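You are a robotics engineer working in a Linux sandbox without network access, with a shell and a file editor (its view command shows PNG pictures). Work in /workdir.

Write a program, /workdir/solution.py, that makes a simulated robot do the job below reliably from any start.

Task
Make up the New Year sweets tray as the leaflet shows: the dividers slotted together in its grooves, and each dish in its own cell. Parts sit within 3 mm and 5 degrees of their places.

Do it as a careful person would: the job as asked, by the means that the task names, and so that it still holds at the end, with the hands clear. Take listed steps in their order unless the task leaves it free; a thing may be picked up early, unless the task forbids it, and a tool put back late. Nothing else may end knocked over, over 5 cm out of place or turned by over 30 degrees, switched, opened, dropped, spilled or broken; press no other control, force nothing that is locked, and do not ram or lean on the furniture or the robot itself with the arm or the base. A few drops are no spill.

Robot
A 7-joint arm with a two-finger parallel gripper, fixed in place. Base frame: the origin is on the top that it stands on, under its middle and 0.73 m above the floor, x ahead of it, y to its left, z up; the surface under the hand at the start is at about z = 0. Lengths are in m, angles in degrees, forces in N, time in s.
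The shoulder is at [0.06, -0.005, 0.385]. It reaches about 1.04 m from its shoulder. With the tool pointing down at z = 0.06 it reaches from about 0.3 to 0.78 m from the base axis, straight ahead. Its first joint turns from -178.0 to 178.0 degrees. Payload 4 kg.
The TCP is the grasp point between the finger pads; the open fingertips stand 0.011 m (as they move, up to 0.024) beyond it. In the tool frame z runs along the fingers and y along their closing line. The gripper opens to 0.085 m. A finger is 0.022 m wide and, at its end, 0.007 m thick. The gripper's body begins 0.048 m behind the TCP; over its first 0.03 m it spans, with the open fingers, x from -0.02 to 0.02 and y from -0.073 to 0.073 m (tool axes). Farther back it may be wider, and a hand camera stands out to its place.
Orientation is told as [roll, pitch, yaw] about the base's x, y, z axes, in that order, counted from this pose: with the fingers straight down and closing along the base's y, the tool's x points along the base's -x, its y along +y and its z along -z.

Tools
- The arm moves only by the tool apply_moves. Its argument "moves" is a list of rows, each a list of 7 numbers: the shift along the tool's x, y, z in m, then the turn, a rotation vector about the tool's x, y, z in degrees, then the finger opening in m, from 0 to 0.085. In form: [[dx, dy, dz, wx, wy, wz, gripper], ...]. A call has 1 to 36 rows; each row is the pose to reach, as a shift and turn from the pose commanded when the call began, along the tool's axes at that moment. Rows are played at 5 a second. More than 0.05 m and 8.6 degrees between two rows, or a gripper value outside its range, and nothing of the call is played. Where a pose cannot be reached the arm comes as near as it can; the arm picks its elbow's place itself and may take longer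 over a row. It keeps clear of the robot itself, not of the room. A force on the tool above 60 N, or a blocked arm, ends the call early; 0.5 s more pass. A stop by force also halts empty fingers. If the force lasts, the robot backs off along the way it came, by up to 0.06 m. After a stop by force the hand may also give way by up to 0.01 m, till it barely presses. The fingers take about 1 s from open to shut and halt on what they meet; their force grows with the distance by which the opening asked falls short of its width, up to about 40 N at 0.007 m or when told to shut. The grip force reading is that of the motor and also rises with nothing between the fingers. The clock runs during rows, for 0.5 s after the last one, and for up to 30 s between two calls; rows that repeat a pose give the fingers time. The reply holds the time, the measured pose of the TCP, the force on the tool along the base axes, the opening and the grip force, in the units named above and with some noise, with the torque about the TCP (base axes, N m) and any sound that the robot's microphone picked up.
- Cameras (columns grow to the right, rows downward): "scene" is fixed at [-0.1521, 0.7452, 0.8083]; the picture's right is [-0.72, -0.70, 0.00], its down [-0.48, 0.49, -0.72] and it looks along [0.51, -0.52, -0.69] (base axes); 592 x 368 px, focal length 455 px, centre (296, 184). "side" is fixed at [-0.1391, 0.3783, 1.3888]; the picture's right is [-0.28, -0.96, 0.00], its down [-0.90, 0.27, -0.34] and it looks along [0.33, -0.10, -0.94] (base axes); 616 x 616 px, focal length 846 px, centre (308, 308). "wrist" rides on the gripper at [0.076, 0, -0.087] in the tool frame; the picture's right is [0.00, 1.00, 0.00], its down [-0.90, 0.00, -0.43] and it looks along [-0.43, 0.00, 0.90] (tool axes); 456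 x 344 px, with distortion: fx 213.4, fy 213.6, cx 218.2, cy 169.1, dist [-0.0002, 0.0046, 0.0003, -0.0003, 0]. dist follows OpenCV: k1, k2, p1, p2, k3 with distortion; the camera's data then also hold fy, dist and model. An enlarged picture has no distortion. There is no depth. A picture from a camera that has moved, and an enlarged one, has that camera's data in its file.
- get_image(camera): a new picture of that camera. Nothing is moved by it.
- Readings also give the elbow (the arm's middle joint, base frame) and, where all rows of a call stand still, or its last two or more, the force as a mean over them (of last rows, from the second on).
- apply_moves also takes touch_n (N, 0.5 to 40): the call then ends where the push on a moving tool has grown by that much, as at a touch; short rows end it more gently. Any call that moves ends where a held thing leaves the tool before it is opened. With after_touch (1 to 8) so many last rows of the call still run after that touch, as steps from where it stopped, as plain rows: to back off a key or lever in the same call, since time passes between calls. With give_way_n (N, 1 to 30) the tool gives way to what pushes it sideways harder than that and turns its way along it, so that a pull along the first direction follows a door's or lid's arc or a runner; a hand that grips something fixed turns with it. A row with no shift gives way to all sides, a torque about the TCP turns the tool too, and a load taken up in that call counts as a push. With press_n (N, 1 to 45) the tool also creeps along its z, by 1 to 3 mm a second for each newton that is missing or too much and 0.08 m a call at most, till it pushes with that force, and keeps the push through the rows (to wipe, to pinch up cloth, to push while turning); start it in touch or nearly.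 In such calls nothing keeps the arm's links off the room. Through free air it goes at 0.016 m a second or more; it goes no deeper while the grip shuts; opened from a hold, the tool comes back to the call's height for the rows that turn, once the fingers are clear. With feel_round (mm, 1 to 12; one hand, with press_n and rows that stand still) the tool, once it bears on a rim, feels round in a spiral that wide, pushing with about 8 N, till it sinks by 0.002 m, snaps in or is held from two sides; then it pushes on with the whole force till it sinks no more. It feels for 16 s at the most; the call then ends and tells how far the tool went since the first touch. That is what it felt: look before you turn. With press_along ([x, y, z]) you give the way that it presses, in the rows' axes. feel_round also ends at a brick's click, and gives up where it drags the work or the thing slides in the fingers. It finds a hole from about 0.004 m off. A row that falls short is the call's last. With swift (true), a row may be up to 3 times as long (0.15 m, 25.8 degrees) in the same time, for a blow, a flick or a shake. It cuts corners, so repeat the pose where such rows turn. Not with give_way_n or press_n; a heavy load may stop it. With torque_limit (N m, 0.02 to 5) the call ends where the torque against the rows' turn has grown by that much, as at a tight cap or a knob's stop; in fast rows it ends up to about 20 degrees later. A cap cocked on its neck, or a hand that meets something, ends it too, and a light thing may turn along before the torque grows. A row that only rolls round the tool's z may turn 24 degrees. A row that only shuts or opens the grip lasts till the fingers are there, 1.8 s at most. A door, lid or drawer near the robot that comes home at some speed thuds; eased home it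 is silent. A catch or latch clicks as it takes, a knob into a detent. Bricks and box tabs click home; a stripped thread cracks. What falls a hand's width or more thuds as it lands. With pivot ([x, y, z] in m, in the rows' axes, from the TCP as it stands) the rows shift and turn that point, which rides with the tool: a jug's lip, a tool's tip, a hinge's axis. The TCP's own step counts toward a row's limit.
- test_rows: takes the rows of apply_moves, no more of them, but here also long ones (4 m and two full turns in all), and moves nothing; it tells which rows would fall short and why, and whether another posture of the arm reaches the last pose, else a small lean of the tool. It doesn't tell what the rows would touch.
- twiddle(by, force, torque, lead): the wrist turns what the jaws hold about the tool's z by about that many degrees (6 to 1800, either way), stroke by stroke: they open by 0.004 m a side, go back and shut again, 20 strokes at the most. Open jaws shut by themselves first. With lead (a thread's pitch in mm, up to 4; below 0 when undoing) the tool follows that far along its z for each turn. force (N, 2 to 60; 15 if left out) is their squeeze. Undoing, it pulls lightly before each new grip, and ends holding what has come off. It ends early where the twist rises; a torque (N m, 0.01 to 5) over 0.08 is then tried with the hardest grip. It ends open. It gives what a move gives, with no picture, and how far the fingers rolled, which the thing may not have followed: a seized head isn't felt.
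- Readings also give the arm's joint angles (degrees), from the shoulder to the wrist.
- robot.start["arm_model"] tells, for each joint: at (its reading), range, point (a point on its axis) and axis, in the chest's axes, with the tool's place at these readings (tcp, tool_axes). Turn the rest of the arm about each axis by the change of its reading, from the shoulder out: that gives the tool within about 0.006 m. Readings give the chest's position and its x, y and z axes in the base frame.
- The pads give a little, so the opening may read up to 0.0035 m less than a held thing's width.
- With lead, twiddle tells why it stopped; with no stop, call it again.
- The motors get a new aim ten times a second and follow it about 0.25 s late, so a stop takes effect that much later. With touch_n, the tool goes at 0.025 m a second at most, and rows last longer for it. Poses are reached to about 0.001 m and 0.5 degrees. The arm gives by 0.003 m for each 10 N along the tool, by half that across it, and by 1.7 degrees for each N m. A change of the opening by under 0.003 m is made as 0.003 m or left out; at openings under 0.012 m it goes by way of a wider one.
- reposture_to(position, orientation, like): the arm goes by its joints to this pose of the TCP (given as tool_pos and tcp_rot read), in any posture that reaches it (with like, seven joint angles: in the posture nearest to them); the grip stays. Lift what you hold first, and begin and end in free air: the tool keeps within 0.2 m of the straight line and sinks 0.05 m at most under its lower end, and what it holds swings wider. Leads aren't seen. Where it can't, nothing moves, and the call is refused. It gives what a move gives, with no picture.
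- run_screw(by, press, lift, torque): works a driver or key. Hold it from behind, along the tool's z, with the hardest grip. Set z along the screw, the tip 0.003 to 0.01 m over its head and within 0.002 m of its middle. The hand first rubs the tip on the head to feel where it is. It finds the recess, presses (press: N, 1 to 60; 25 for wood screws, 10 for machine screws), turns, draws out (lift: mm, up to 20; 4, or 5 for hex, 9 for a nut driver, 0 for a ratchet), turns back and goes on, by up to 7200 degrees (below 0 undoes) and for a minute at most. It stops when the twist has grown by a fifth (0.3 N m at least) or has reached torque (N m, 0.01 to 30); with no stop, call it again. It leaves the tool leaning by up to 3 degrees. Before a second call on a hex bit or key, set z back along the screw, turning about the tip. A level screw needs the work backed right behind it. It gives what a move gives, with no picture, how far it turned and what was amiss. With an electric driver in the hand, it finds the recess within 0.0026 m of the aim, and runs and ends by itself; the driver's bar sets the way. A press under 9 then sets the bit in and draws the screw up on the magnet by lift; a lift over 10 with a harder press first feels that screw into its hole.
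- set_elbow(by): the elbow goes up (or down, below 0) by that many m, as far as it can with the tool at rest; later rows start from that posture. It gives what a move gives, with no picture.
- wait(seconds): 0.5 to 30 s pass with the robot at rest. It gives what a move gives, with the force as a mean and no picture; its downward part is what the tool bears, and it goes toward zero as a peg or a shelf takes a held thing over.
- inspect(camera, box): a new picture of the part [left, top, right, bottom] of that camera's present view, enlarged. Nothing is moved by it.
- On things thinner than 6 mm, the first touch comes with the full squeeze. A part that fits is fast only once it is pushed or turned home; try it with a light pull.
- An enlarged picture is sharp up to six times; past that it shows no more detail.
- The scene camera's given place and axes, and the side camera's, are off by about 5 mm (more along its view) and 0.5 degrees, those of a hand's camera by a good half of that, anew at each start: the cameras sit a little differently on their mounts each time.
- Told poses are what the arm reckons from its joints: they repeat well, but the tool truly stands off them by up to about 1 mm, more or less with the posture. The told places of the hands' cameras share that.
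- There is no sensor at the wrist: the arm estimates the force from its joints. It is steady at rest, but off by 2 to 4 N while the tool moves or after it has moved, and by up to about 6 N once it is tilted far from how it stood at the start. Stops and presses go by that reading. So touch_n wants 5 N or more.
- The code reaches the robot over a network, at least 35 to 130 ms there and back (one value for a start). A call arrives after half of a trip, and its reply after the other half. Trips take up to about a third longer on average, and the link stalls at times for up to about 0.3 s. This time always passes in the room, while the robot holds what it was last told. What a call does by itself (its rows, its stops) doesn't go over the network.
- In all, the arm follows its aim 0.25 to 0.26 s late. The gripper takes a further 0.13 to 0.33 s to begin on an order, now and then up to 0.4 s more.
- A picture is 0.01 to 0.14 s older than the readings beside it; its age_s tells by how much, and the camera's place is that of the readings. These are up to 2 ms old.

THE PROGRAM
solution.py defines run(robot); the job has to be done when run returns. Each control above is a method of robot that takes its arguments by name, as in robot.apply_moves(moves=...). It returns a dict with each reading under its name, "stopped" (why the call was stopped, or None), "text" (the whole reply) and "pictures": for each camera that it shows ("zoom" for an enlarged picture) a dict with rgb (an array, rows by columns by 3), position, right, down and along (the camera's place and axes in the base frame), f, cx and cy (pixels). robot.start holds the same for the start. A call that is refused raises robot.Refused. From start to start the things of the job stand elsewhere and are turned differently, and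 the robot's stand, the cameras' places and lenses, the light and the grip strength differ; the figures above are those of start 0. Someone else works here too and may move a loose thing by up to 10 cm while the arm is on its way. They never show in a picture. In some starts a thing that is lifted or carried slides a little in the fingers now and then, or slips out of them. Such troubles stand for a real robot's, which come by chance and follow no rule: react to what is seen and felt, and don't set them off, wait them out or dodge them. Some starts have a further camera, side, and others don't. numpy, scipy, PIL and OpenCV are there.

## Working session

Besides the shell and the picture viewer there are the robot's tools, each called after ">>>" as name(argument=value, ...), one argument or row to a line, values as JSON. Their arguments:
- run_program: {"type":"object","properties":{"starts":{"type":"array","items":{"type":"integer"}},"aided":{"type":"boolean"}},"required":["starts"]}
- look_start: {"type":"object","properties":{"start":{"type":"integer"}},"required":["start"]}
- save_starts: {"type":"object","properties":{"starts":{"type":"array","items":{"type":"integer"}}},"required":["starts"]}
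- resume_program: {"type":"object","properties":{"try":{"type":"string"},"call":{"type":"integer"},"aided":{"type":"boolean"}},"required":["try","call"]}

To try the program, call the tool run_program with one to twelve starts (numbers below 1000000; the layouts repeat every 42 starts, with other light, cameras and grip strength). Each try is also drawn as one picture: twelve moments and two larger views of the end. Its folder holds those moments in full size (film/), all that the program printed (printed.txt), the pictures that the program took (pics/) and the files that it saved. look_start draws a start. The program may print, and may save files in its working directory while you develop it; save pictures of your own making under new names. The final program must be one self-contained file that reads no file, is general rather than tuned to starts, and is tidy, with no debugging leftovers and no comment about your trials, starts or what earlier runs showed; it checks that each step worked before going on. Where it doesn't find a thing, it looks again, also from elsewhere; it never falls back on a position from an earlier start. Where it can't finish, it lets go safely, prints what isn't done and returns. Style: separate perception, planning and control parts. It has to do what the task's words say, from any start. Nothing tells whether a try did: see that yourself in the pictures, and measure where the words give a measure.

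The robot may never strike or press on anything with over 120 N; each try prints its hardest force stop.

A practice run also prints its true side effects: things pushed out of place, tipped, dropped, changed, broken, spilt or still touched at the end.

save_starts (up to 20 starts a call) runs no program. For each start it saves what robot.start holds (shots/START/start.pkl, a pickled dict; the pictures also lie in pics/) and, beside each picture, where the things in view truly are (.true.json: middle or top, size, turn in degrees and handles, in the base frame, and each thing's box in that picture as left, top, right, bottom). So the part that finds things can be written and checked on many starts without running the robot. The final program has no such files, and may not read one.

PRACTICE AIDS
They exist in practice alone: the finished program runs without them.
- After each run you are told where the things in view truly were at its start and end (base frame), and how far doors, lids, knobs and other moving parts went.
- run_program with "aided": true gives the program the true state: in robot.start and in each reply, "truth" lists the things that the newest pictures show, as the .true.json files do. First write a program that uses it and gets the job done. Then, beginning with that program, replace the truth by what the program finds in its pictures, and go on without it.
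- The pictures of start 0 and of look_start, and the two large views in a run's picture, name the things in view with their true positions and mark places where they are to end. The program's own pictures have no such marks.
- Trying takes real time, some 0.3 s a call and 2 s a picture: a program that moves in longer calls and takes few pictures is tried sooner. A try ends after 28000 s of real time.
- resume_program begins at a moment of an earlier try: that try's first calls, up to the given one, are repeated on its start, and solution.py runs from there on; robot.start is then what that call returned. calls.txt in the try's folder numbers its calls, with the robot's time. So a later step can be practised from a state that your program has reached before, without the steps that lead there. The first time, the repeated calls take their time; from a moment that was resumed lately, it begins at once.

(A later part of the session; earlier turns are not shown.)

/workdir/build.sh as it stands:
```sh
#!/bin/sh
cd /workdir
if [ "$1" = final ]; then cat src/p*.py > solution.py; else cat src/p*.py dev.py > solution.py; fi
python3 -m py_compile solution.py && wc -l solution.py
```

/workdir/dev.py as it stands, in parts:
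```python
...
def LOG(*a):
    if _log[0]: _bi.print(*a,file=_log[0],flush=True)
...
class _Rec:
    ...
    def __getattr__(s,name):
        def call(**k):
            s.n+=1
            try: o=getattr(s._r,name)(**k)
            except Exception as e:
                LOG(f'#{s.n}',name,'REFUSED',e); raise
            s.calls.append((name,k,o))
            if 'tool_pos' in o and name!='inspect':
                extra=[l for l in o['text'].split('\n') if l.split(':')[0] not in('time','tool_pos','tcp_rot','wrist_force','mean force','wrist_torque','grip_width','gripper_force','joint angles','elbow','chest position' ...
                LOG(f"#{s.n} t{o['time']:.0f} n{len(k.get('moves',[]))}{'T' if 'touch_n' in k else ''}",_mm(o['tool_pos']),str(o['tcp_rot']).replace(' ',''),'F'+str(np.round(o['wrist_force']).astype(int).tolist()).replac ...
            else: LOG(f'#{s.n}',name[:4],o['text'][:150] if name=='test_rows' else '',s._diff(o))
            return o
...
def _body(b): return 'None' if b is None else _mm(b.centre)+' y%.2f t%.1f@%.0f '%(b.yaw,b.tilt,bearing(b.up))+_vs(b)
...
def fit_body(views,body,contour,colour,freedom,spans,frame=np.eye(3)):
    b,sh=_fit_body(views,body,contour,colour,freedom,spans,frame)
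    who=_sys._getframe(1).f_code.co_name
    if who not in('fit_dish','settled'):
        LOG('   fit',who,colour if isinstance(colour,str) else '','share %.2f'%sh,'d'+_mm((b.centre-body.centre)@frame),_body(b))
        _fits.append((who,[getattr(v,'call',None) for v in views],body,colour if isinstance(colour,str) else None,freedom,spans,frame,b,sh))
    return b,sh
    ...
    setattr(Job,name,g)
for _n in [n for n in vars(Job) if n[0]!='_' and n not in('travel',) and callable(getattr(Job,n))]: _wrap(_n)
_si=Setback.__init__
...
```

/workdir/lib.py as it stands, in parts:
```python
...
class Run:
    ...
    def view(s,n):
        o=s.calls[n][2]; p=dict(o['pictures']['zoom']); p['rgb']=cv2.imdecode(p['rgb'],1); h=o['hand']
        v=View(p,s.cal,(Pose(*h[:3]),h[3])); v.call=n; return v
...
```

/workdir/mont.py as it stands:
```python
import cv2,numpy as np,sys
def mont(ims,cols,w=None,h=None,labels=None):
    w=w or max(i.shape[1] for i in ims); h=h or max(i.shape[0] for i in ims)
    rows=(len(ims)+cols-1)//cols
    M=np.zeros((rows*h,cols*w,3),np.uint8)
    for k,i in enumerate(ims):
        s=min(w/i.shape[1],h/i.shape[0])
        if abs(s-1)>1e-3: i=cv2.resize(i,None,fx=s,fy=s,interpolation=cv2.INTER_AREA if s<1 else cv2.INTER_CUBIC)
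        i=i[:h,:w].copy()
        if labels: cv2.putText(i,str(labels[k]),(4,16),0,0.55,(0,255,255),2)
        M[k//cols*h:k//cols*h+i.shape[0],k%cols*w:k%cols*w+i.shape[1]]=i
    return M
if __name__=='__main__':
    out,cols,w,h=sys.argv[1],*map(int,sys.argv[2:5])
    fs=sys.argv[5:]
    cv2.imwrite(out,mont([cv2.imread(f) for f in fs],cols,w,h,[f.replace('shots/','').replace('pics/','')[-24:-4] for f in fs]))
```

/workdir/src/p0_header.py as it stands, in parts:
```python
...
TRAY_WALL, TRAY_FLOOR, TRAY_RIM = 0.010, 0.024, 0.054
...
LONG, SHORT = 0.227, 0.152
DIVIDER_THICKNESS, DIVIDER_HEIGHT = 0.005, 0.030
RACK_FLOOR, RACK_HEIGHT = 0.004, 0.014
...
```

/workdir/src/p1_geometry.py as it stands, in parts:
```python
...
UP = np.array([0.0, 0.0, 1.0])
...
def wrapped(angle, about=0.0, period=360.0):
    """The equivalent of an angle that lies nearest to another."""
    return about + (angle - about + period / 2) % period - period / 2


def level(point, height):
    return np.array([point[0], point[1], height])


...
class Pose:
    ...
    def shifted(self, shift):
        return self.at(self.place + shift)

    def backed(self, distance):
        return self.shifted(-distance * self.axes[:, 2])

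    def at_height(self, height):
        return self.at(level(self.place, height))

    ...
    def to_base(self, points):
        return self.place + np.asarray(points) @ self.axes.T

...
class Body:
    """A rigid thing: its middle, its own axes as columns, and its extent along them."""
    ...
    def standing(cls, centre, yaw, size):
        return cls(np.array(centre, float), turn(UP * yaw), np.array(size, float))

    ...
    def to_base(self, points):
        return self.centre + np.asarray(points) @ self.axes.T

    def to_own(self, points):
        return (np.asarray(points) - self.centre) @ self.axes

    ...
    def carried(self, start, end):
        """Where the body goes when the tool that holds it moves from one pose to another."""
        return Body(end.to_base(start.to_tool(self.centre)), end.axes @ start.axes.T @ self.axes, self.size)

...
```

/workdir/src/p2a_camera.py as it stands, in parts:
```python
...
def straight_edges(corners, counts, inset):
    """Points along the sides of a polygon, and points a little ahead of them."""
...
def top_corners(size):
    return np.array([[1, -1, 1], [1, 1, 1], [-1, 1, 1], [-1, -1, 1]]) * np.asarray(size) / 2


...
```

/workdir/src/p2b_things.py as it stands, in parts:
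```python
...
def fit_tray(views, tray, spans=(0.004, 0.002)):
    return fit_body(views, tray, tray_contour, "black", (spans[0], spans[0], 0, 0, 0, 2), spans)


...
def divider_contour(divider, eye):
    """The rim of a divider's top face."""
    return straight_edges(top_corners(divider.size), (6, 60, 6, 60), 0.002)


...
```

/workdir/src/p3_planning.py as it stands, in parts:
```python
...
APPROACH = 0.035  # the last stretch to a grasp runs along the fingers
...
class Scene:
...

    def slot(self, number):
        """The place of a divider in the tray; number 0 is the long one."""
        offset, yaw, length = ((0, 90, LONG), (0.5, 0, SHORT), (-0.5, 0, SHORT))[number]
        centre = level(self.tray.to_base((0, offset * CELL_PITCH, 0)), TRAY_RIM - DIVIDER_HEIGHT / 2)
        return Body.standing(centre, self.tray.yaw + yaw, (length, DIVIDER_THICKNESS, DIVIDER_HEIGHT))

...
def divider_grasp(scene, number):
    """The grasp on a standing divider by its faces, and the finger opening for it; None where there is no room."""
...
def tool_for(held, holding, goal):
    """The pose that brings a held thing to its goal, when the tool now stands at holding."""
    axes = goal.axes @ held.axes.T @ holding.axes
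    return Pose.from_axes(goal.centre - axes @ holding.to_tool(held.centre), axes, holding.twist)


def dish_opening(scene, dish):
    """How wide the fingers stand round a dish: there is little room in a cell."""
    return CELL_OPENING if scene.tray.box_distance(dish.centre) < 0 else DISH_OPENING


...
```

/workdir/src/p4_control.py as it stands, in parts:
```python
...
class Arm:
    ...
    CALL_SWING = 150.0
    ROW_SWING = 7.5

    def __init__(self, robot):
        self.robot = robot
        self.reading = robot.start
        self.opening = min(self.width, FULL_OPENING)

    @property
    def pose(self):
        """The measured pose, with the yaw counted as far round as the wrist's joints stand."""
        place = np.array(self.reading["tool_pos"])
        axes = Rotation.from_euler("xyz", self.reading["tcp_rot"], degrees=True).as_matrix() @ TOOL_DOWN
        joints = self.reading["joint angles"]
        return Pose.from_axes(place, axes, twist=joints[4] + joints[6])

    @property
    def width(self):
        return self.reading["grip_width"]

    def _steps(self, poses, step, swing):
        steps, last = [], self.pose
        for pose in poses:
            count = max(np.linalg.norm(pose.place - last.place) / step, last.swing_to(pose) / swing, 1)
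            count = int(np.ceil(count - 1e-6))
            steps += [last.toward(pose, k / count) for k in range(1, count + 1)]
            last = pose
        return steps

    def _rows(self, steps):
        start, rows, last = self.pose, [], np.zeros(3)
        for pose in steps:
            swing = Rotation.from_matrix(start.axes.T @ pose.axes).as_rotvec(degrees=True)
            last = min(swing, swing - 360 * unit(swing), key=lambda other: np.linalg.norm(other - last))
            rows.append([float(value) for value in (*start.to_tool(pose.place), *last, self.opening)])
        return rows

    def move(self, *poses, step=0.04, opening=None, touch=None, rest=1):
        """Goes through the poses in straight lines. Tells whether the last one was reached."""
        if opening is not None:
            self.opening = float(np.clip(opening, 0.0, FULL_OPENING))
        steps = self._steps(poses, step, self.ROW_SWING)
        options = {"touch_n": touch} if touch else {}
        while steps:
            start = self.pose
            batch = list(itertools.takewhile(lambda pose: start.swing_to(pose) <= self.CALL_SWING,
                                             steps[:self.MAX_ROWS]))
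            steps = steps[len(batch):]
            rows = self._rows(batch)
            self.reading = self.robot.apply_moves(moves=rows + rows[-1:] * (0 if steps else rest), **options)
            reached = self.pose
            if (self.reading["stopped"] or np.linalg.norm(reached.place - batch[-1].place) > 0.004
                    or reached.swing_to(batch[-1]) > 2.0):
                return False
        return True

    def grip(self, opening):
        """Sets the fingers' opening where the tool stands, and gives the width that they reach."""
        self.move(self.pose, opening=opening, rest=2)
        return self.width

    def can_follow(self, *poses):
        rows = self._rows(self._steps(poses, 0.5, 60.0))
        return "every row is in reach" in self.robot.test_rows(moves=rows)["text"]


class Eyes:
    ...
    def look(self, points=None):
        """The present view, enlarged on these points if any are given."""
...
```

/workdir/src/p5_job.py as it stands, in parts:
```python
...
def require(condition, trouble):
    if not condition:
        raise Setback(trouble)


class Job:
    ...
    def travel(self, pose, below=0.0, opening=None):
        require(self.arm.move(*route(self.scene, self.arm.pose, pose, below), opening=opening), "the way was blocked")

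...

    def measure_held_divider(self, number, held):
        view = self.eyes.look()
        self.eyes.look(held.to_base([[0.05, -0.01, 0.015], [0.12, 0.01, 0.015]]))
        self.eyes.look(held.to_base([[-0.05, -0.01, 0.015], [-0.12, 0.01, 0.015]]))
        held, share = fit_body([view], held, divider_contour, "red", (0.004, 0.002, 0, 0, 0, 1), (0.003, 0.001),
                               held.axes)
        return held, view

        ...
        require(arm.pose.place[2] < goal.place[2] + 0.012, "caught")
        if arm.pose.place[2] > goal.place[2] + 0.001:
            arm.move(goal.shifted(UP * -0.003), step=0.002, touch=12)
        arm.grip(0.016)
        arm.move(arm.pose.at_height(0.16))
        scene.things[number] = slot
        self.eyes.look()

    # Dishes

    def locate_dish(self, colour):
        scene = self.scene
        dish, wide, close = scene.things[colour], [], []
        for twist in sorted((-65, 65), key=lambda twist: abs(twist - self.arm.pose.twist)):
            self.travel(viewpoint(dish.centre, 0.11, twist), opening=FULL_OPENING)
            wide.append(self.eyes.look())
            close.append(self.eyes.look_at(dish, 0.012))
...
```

View /workdir/v/a.png

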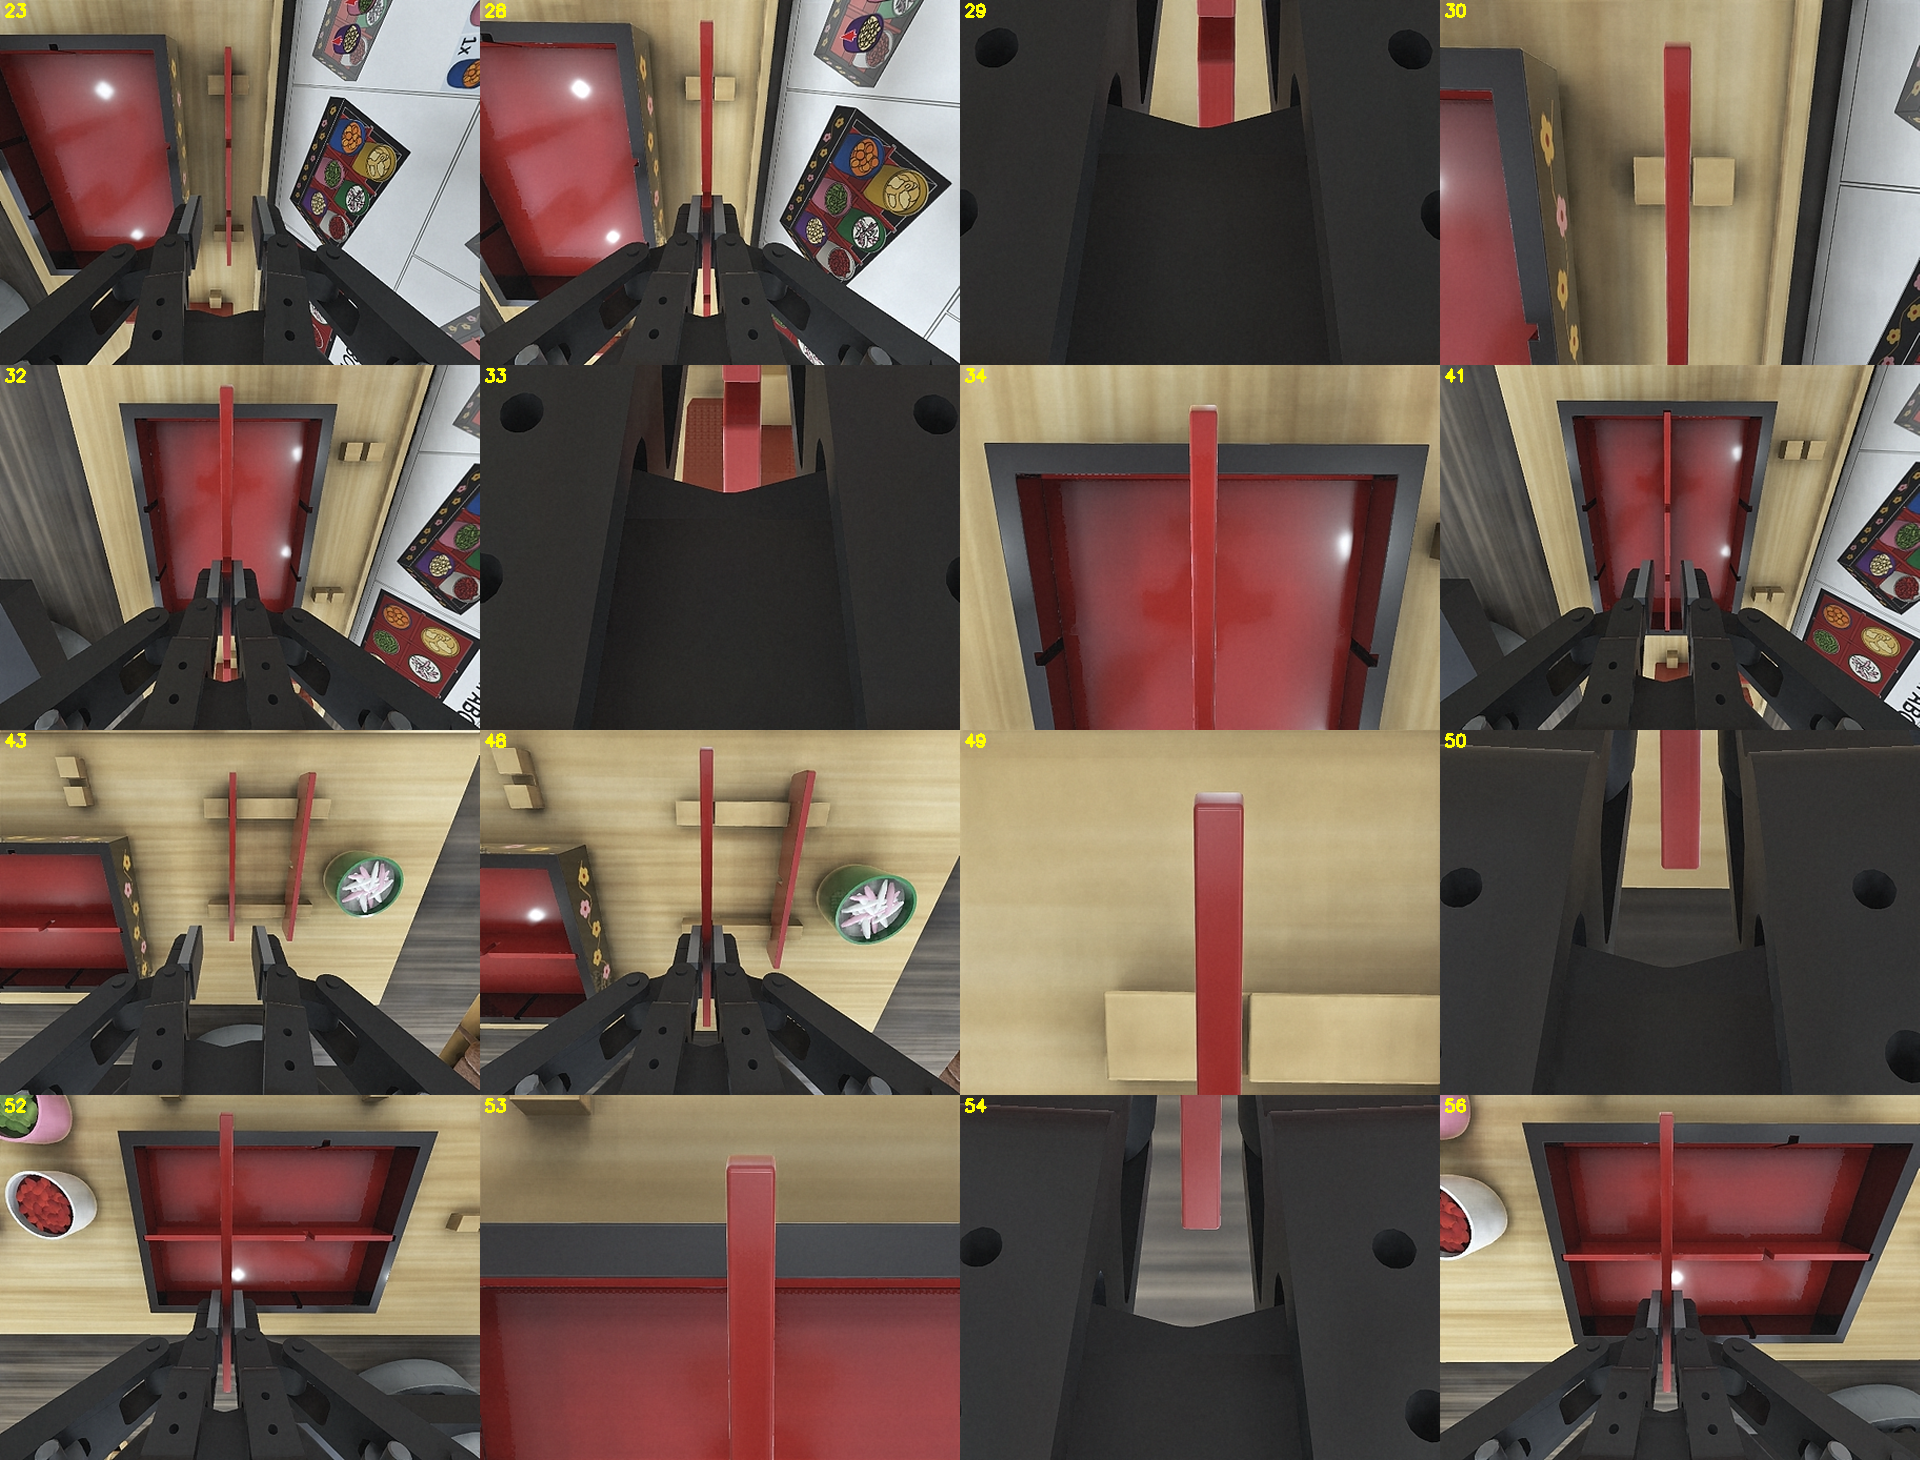

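```bash
cd /workdir && python3 -c "
exec(open('lib.py').read())
R=Run('015')
ims=[]
for n,(x,y) in ((30,(227,45)),(34,(231,42)),(49,(247,66)),(53,(257,64)),(50,(228,128)),(54,(228,122)),(29,(243,25)),(33,(249,25))):
    im=R.view(n).rgb[...,::-1].astype(np.uint8); ims.append(im[max(y-30,0):max(y-30,0)+60,x-40:x+40])
cv2.imwrite('v/a.png',mont(ims,4,440,330))
print(R.cal.mount[:3]*1e3,np.degrees(R.cal.mount[3:]),[R.view(n).focal[0] for n in (30,49)])
"
```

```text
[ 0.59  4.21 -5.83] [-0.07  0.2  -0.55] [np.float64(436.4), np.float64(790.9)]
```

View /workdir/v/a.png

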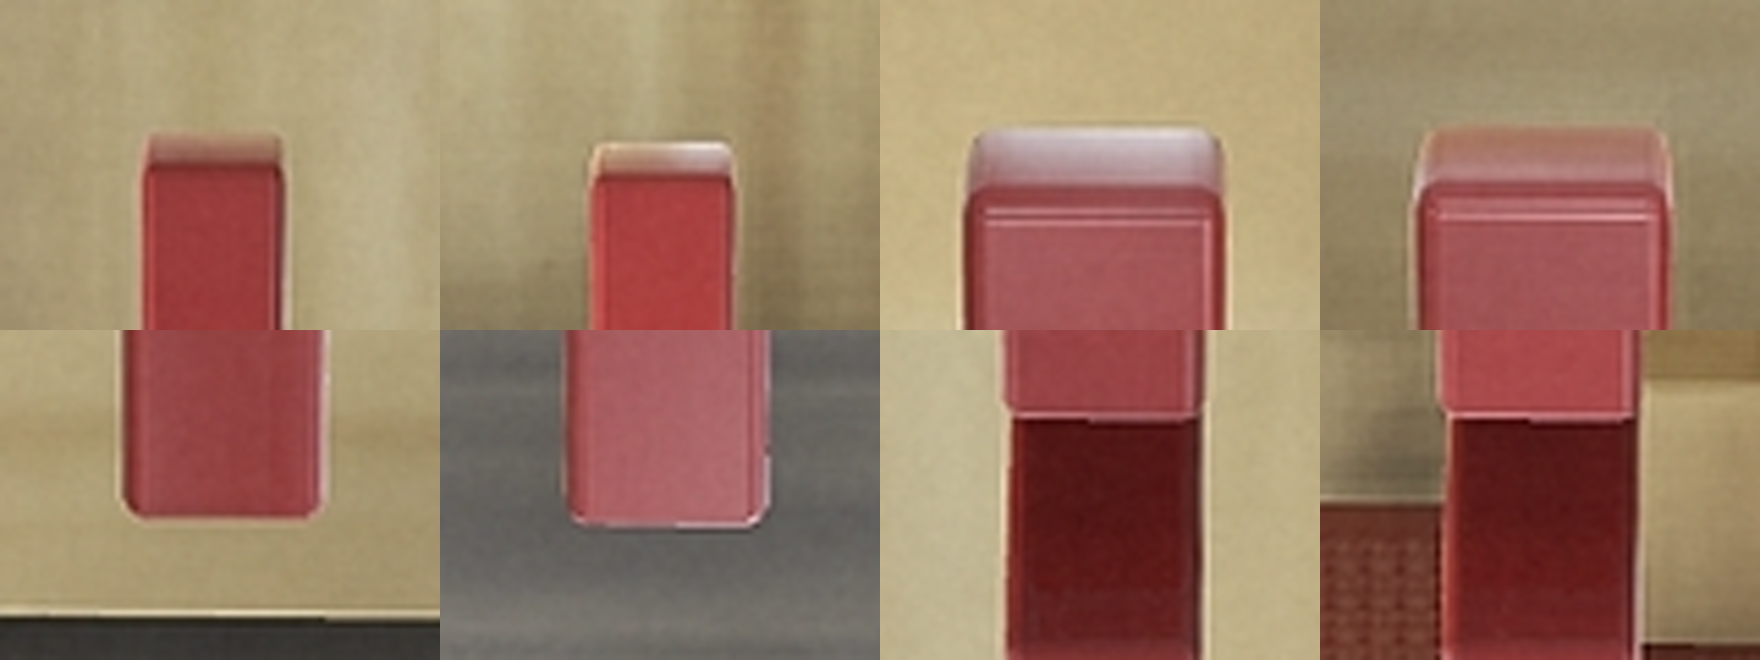

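```bash
cd /workdir && python3 -c "
exec(open('lib.py').read())
R=Run('015')
s1=pickle.load(open('runs/005_start4/s1.pkl','rb'))['rgb'][...,::-1]
l0=pickle.load(open('runs/005_start4/l0.pkl','rb'))['rgb'][...,::-1]
a=R.view(48).rgb[...,::-1].astype(np.uint8)
cv2.imwrite('v/a.png',mont([s1[130:230,0:130],s1[130:230,326:456],l0[130:260,80:250],a[20:120,270:400]],2,780,600))
"
```

```text
(no output)
```

View /workdir/v/a.png

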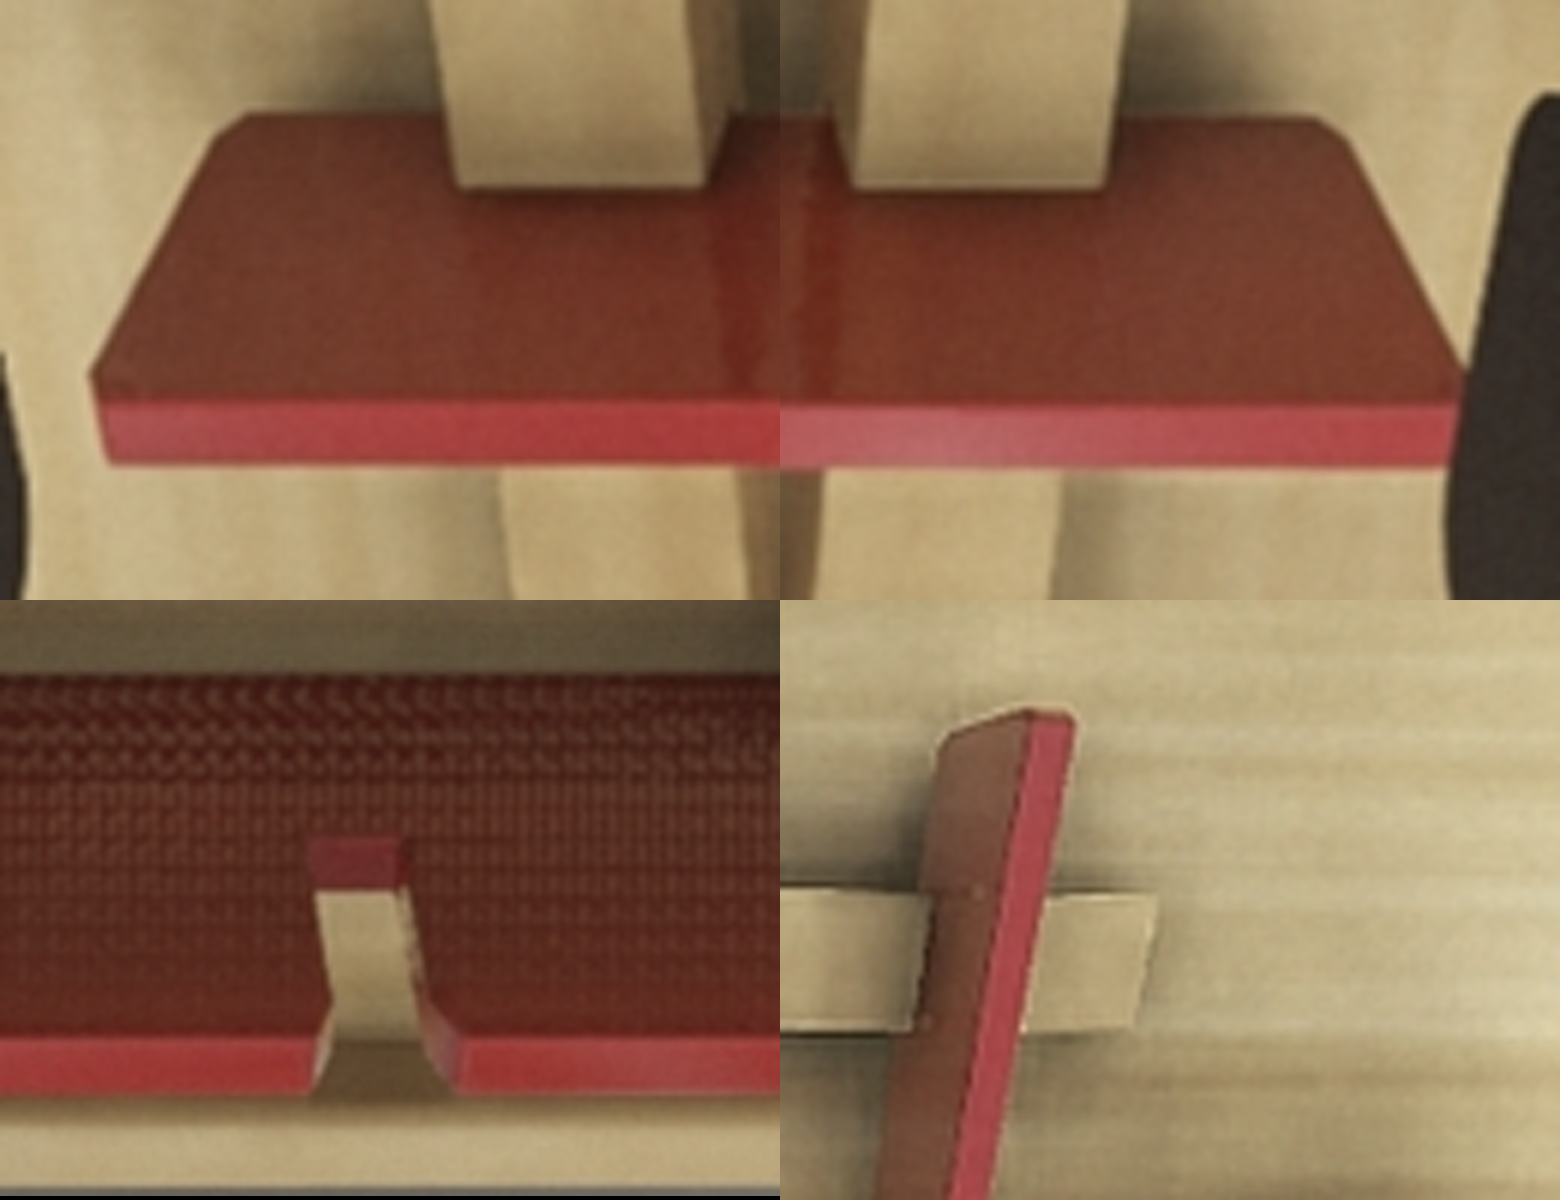

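```bash
cd /workdir && python3 - <<'EOF'
s=open('src/p0_header.py').read()
s=s.replace("DIVIDER_THICKNESS, DIVIDER_HEIGHT = 0.005, 0.030","DIVIDER_THICKNESS, DIVIDER_HEIGHT, DIVIDER_CHAMFER = 0.005, 0.030, 0.0015")
open('src/p0_header.py','w').write(s)
s=open('src/p2b_things.py').read()
s=s.replace("straight_edges(top_corners(divider.size), (6, 60, 6, 60), 0.002)","straight_edges(top_corners(divider.size - (2 * DIVIDER_CHAMFER, 0, 0)), (8, 60, 8, 60), 0.002)")
open('src/p2b_things.py','w').write(s)
s=open('src/p3_planning.py').read()
s=s.replace('''    def slot(self, number):
        """The place of a divider in the tray; number 0 is the long one."""
''','''    def slot(self, number, near_yaw=0.0):
        """The place of a divider in the tray; number 0 is the long one."""
''').replace("return Body.standing(centre, self.tray.yaw + yaw, (length","return Body.standing(centre, wrapped(self.tray.yaw + yaw, near_yaw, 180),\n                             (length")
s=s.replace('''def dish_opening(''','''def misfit(divider, slot):
    """How far the worse end of a divider lies off its slot, seen from above."""
    feet = np.array([[-1, 0, -1], [1, 0, -1]]) * divider.size / 2
    return float(np.abs(slot.to_own(divider.to_base(feet)) - feet)[:, :2].max())


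def dish_opening(''')
open('src/p3_planning.py','w').write(s)
s=open('src/p5_job.py').read()
old=s[s.index("    def measure_held_divider"):s.index("    # Dishes")]
new='''    @property
    def held(self):
        """The thing in the fingers, as it stands now."""
        body, pose = self.load
        return body.carried(pose, self.arm.pose)

    def hold(self, body):
        self.load = (body, self.arm.pose)

    def pick_divider(self, number):
        scene, arm = self.scene, self.arm
        grasp, opening = divider_grasp(scene, number)
        self.travel(grasp.at_height(0.15), opening=opening)
        divider, share = fit_body([self.eyes.look()], scene.things[number], divider_contour, "red",
                                  (0.01, 0.01, 0, 0, 0, 3), (0.012, 0.004, 0.002))
        require(share > 0.5, "divider not seen")
        scene.things[number] = divider
        grasp, opening = divider_grasp(scene, number)
        arm.move(grasp.backed(APPROACH), opening=opening)
        require(arm.move(grasp, step=0.005, touch=10), "blocked")
        require(0.003 < arm.grip(0.0) < 0.007, "no divider in the fingers")
        self.hold(divider)
        require(arm.move(arm.pose.at_height(0.11), step=0.015), "lift failed")
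        self.measure_held_divider()

    def measure_held_divider(self):
        held, pose = self.held, self.arm.pose
        close = self.eyes.look(pose.to_base([(0.03, 0, 0.006), (0.11, 0, 0.006)]))
        self.eyes.look(pose.to_base([(-0.02, 0, 0.006), (-0.09, 0, 0.006)]))
        held, share = fit_body([close], held, divider_contour, "red", (0.004, 0.002, 0, 0, 0, 1), (0.003, 0.001),
                               held.axes)
        self.hold(held)

    def divider_goal(self, number):
        held = self.held
        return tool_for(held, self.arm.pose, self.scene.slot(number, held.yaw))

    def level_divider(self, number):
        """Presses the held divider on the rim beside its grooves, which sets it level in the fingers."""
        arm = self.arm
        aside = self.divider_goal(number).shifted(0.012 * self.scene.slot(number).axes[:, 1])
        arm.move(aside.shifted(UP * 0.055))
        arm.move(aside.shifted(UP * 0.015), step=0.003, touch=9)
        held = self.held
        self.hold(Body.standing(level(held.centre, TRAY_RIM + DIVIDER_HEIGHT / 2), held.yaw, held.size))

    def insert_divider(self, number):
        scene, arm = self.scene, self.arm
        self.travel(self.divider_goal(number).at_height(0.16), below=0.04)
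        scene.tray, share = fit_tray([self.eyes.look()], scene.tray)
        self.measure_held_divider()
        for _ in range(4):
            arm.move(self.divider_goal(number).shifted(UP * 0.046), step=0.015)
            arm.move(self.divider_goal(number).shifted(UP * 0.033), step=0.005)
            LOG("misfit %.2f" % (1e3 * misfit(self.held, scene.slot(number, self.held.yaw))), _body(self.held))
            if misfit(self.held, scene.slot(number, self.held.yaw)) < 0.0005:
                break
        self.eyes.look()
        goal = self.divider_goal(number)
        arm.move(goal.shifted(UP * -0.002), step=0.003, touch=7)
        if 0.001 < arm.pose.place[2] - goal.place[2] < 0.01:
            arm.move(goal.shifted(UP * -0.003), step=0.002, touch=12)
        if arm.pose.place[2] - goal.place[2] < 0.002:
            return True
        arm.move(goal.shifted(UP * 0.055), step=0.01)
        self.measure_held_divider()
        return False

    def seat_divider(self, number):
        self.pick_divider(number)
        for _ in range(4):
            if self.insert_divider(number):
                break
            self.level_divider(number)
        self.arm.grip(0.016)
        self.arm.move(self.arm.pose.at_height(0.16))
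        self.scene.things[number] = self.scene.slot(number)
        self.eyes.look()

'''
s=s.replace(old,new)
open('src/p5_job.py','w').write(s)
s=open('dev.py').read()
s=s.replace("n not in('travel',)","n not in('travel','hold','divider_goal')")
s=s.replace("o['stopped'] or '',*extra","(o['stopped'] or '').replace('the force on the tool changed by as much as was asked; the commanded pose now lies on the row\\'s line, as far along as the tool got','TOUCH'),*[e for e in extra if not e.startswith('stopped')]")
open('dev.py','w').write(s)
EOF
./build.sh
```

```text
1388 solution.py
```

>>> run_program(
  starts=[3,4],
  aided=true,
)

```text
start 3: the program ran to its end; ended at 424 s after 280 calls; force stops 0; side effects: none; picture: runs/016_start3/film.png
truly, at the start (base frame, m): long divider middle [0.44, 0.245, 0.031], turned -90.0 degrees; short divider middle [0.37, 0.025, 0.031], turned 0.0 degrees; short divider middle [0.37, -0.035, 0.031], turned 0.0 degrees; yellow sweets dish middle [0.43, 0.53, 0.034], turned -90.0 degrees; green sweets dish middle [0.357, -0.095, 0.034], turned -54.0 degrees; white sweets dish middle [0.34, 0.44, 0.034], turned -90.0 degrees; blue sweets dish middle [0.347, 0.65, 0.034], turned 80.0 degrees; pink sweets dish middle [0.416, 0.442, 0.034], turned 93.0 degrees; purple sweets dish middle [0.324, 0.547, 0.034], turned 6.0 degrees; sweets tray leaflet middle [0.593, 0.228, 0.133], turned -90.0 degrees; lacquer sweets tray middle [0.313, 0.245, 0.033], turned -90.0 degrees; sweets board middle [0.325, 0.245, 0.013], turned -90.0 degrees
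truly, at the end (base frame, m): long divider middle [0.313, 0.245, 0.039], turned -90.0 degrees; short divider middle [0.314, 0.283, 0.039], turned 0.0 degrees; short divider middle [0.313, 0.208, 0.039], turned 0.0 degrees; yellow sweets dish middle [0.352, 0.321, 0.046], turned -88.0 degrees; green sweets dish middle [0.351, 0.244, 0.046], turned 12.0 degrees; white sweets dish middle [0.351, 0.17, 0.046], turned -90.0 degrees; blue sweets dish middle [0.276, 0.319, 0.046], turned 65.0 degrees; pink sweets dish middle [0.278, 0.248, 0.046], turned 95.0 degrees; purple sweets dish middle [0.276, 0.17, 0.046], turned -9.0 degrees; lacquer sweets tray middle [0.313, 0.245, 0.033], turned -90.0 degrees; sweets board middle [0.325, 0.245, 0.013], turned -90.0 degrees; sweets tray leaflet middle [0.593, 0.228, 0.133], turned -90.0 degrees

start 4: the program ran to its end; ended at 277 s after 227 calls; force stops 0; side effects: sweets short1 is still touched; picture: runs/016_start4/film.png
truly, at the start (base frame, m): long divider middle [0.44, 0.245, 0.031], turned -90.0 degrees; short divider middle [0.37, 0.025, 0.031], turned 0.0 degrees; short divider middle [0.37, -0.035, 0.031], turned 0.0 degrees; yellow sweets dish middle [0.43, 0.53, 0.034], turned -90.0 degrees; green sweets dish middle [0.42, -0.181, 0.034], turned -17.0 degrees; white sweets dish middle [0.34, 0.44, 0.034], turned -90.0 degrees; blue sweets dish middle [0.349, 0.729, 0.027], turned 4.0 degrees; pink sweets dish middle [0.43, 0.44, 0.034], turned -90.0 degrees; purple sweets dish middle [0.312, 0.586, 0.034], turned 167.0 degrees; sweets tray leaflet middle [0.59, 0.245, 0.133], turned -90.0 degrees; lacquer sweets tray middle [0.313, 0.245, 0.033], turned -90.0 degrees; sweets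 board middle [0.325, 0.245, 0.013], turned -90.0 degrees
truly, at the end (base frame, m): long divider middle [0.275, -0.048, 0.015], turned -88.0 degrees; short divider middle [0.181, 0.294, 0.046], turned 0.0 degrees; short divider middle [0.191, 0.208, 0.091], turned 0.0 degrees; yellow sweets dish middle [0.43, 0.53, 0.034], turned -90.0 degrees; green sweets dish middle [0.42, -0.181, 0.034], turned -17.0 degrees; white sweets dish middle [0.34, 0.44, 0.034], turned -90.0 degrees; blue sweets dish middle [0.349, 0.729, 0.027], turned 4.0 degrees; pink sweets dish middle [0.43, 0.44, 0.034], turned -90.0 degrees; purple sweets dish middle [0.312, 0.586, 0.034], turned 167.0 degrees; lacquer sweets tray middle [0.313, 0.245, 0.033], turned -90.0 degrees; sweets board middle [0.325, 0.245, 0.013], turned -90.0 degrees; sweets tray leaflet middle [0.59, 0.245, 0.133], turned -90.0 degrees
Not done: the way was blocked
```

```bash
cd /workdir && sed -n '/seat_divider 0/,$p' runs/016_start4/log.txt | cut -c1-230 | head -48; tail -1 runs/016_start4/log.txt; tail -1 runs/016_start3/log.txt
```

```text
>> seat_divider 0
>> pick_divider 0
#22 t54 n18 [439.4 265.8 150.6] [0.0,-0.1,-90.0] F[-1,1,0] w30.1/0  
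#23 insp  
   fit pick_divider red share 0.91 d[0.7 1.7 0.0] [440.7 245.7 31.0] y-90.43 t0.0@0 err[0.7 0.7 0.0] true y-90 t0
#24 t55 n3 [441.4 268.1 86.9] [0.2,0.0,-90.6] F[0,1,0] w30.1/0  
#25 t58 n8T [441.1 267.1 52.4] [0.0,0.3,-90.2] F[0,0,1] w30.1/0  
#26 t60 n3 [441.2 267.2 52.3] [0.0,0.3,-90.2] F[0,0,1] w4.9/40  
#27 t61 n5 [441.1 266.8 109.9] [-0.2,0.2,-90.2] F[1,0,-2] w4.9/40  long[440,245,89]y-90t1
>> measure_held_divider
#28 insp  
#29 insp  
   fit measure_held_divider red share 1.00 d[-0.1 -0.8 -0.0] [439.7 245.5 88.6] y-90.49 t0.2@26 err[-0.3 0.5 -0.4] true y-90 t1
>> insert_divider 0
#30 t63 n7 [313.8 266.1 159.8] [-0.2,0.2,-90.2] F[2,-1,0] w4.9/39  long[313,244,139]y-90t1
#31 insp  
   fit fit_tray black share 0.91 d[-0.1 0.1 0.0] [313.0 244.5 33.0] y-0.36 t0.0@0 err[0.0 -0.5 0.0] true y-90 t0
>> measure_held_divider
#32 insp  
#33 insp  
   fit measure_held_divider red share 0.94 d[-5.0 0.6 0.0] [313.0 249.7 138.5] y-90.39 t0.2@26 err[0.0 5.7 -0.5] true y-90 t1
#34 t65 n5 [314.3 261.1 106.6] [0.1,0.4,-90.1] F[1,0,2] w4.9/40  long[314,239,85]y-90
#35 t66 n4 [313.9 260.8 92.8] [0.1,0.4,-90.1] F[0,0,0] w4.9/40  long[313,238,72]y-90
misfit 0.40 [313.3 244.5 71.5] y-90.29 t0.1@-135 err[0.3 6.5 -0.5] true y-90 t0
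#36 insp  
#37 t69 n13T [313.8 261.6 71.3] [0.2,-0.2,-90.0] F[0,0,-1] w4.9/40 stopped in row 10: TOUCH long[313,239,54]y-90t8
#38 t71 n6 [314.0 260.4 115.3] [-0.3,0.9,-90.4] F[0,0,0] w4.9/39  long[313,239,98]y-90t7
>> measure_held_divider
#39 insp  
#40 insp  
   fit measure_held_divider red share 0.72 d[-4.8 -0.3 0.0] [312.9 249.1 93.9] y-90.88 t0.7@-64 err[-0.1 10.1 -4.1] true y-90 t7
>> level_divider 0
#41 t72 n2 [302.3 255.8 115.7] [0.1,0.1,-89.9] F[2,1,-1] w4.9/40  long[302,234,99]y-90t8
#42 t76 n15T [301.3 255.8 75.1] [0.0,0.1,-89.9] F[0,-1,0] w4.9/39  long[301,234,58]y-90t8
>> insert_divider 0
#43 t78 n6 [313.9 256.1 160.3] [0.1,0.1,-89.9] F[0,1,-1] w4.9/40  long[313,234,143]y-90t8
#44 insp  
   fit fit_tray black share 0.93 d[-0.5 0.0 0.0] [312.6 244.5 33.0] y-0.38 t0.0@0 err[-0.4 -0.5 0.0] true y-90 t0
>> measure_held_divider
#45 insp  
#46 insp  
   fit measure_held_divider red share 0.86 d[-289.7 -0.1 -0.0] [314.8 534.2 154.2] y-90.35 t0.1@-180 err[1.8 300.2 11.2] true y-90 t8
#47 t82 n21 [312.6 -33.3 89.6] [0.1,0.1,-89.9] F[0,0,0] w4.9/39  long[312,-55,67]y-90t3
#48 t84 n4 [311.1 -35.0 81.8] [-0.1,0.1,-90.0] F[-1,0,13] w4.9/39  long[310,-57,60]y-90t3 short[370,-36,32]y0t2
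misfit 1.45 [312.5 243.1 75.7] y-90.45 t0.1@0 err[2.5 300.1 15.7] true y-90 t3
#49 t85 n2 [311.4 -31.7 87.4] [-0.2,0.3,-90.0] F[1,-2,-1] w4.9/40  long[311,-54,65]y-90t3 short[370,25,31]y0 short[370,-35,31]y0
#50 t86 n3 [311.3 -34.1 82.0] [0.1,-0.1,-89.9] F[0,0,12] w4.9/39  long[311,-56,60]y-90t3 short[370,-36,32]y0t3
misfit 0.63 [312.2 243.9 74.9] y-90.35 t0.2@117 err[1.2 299.9 14.9] true y-90 t3
real 427 cpu 10
real 506 cpu 16
```

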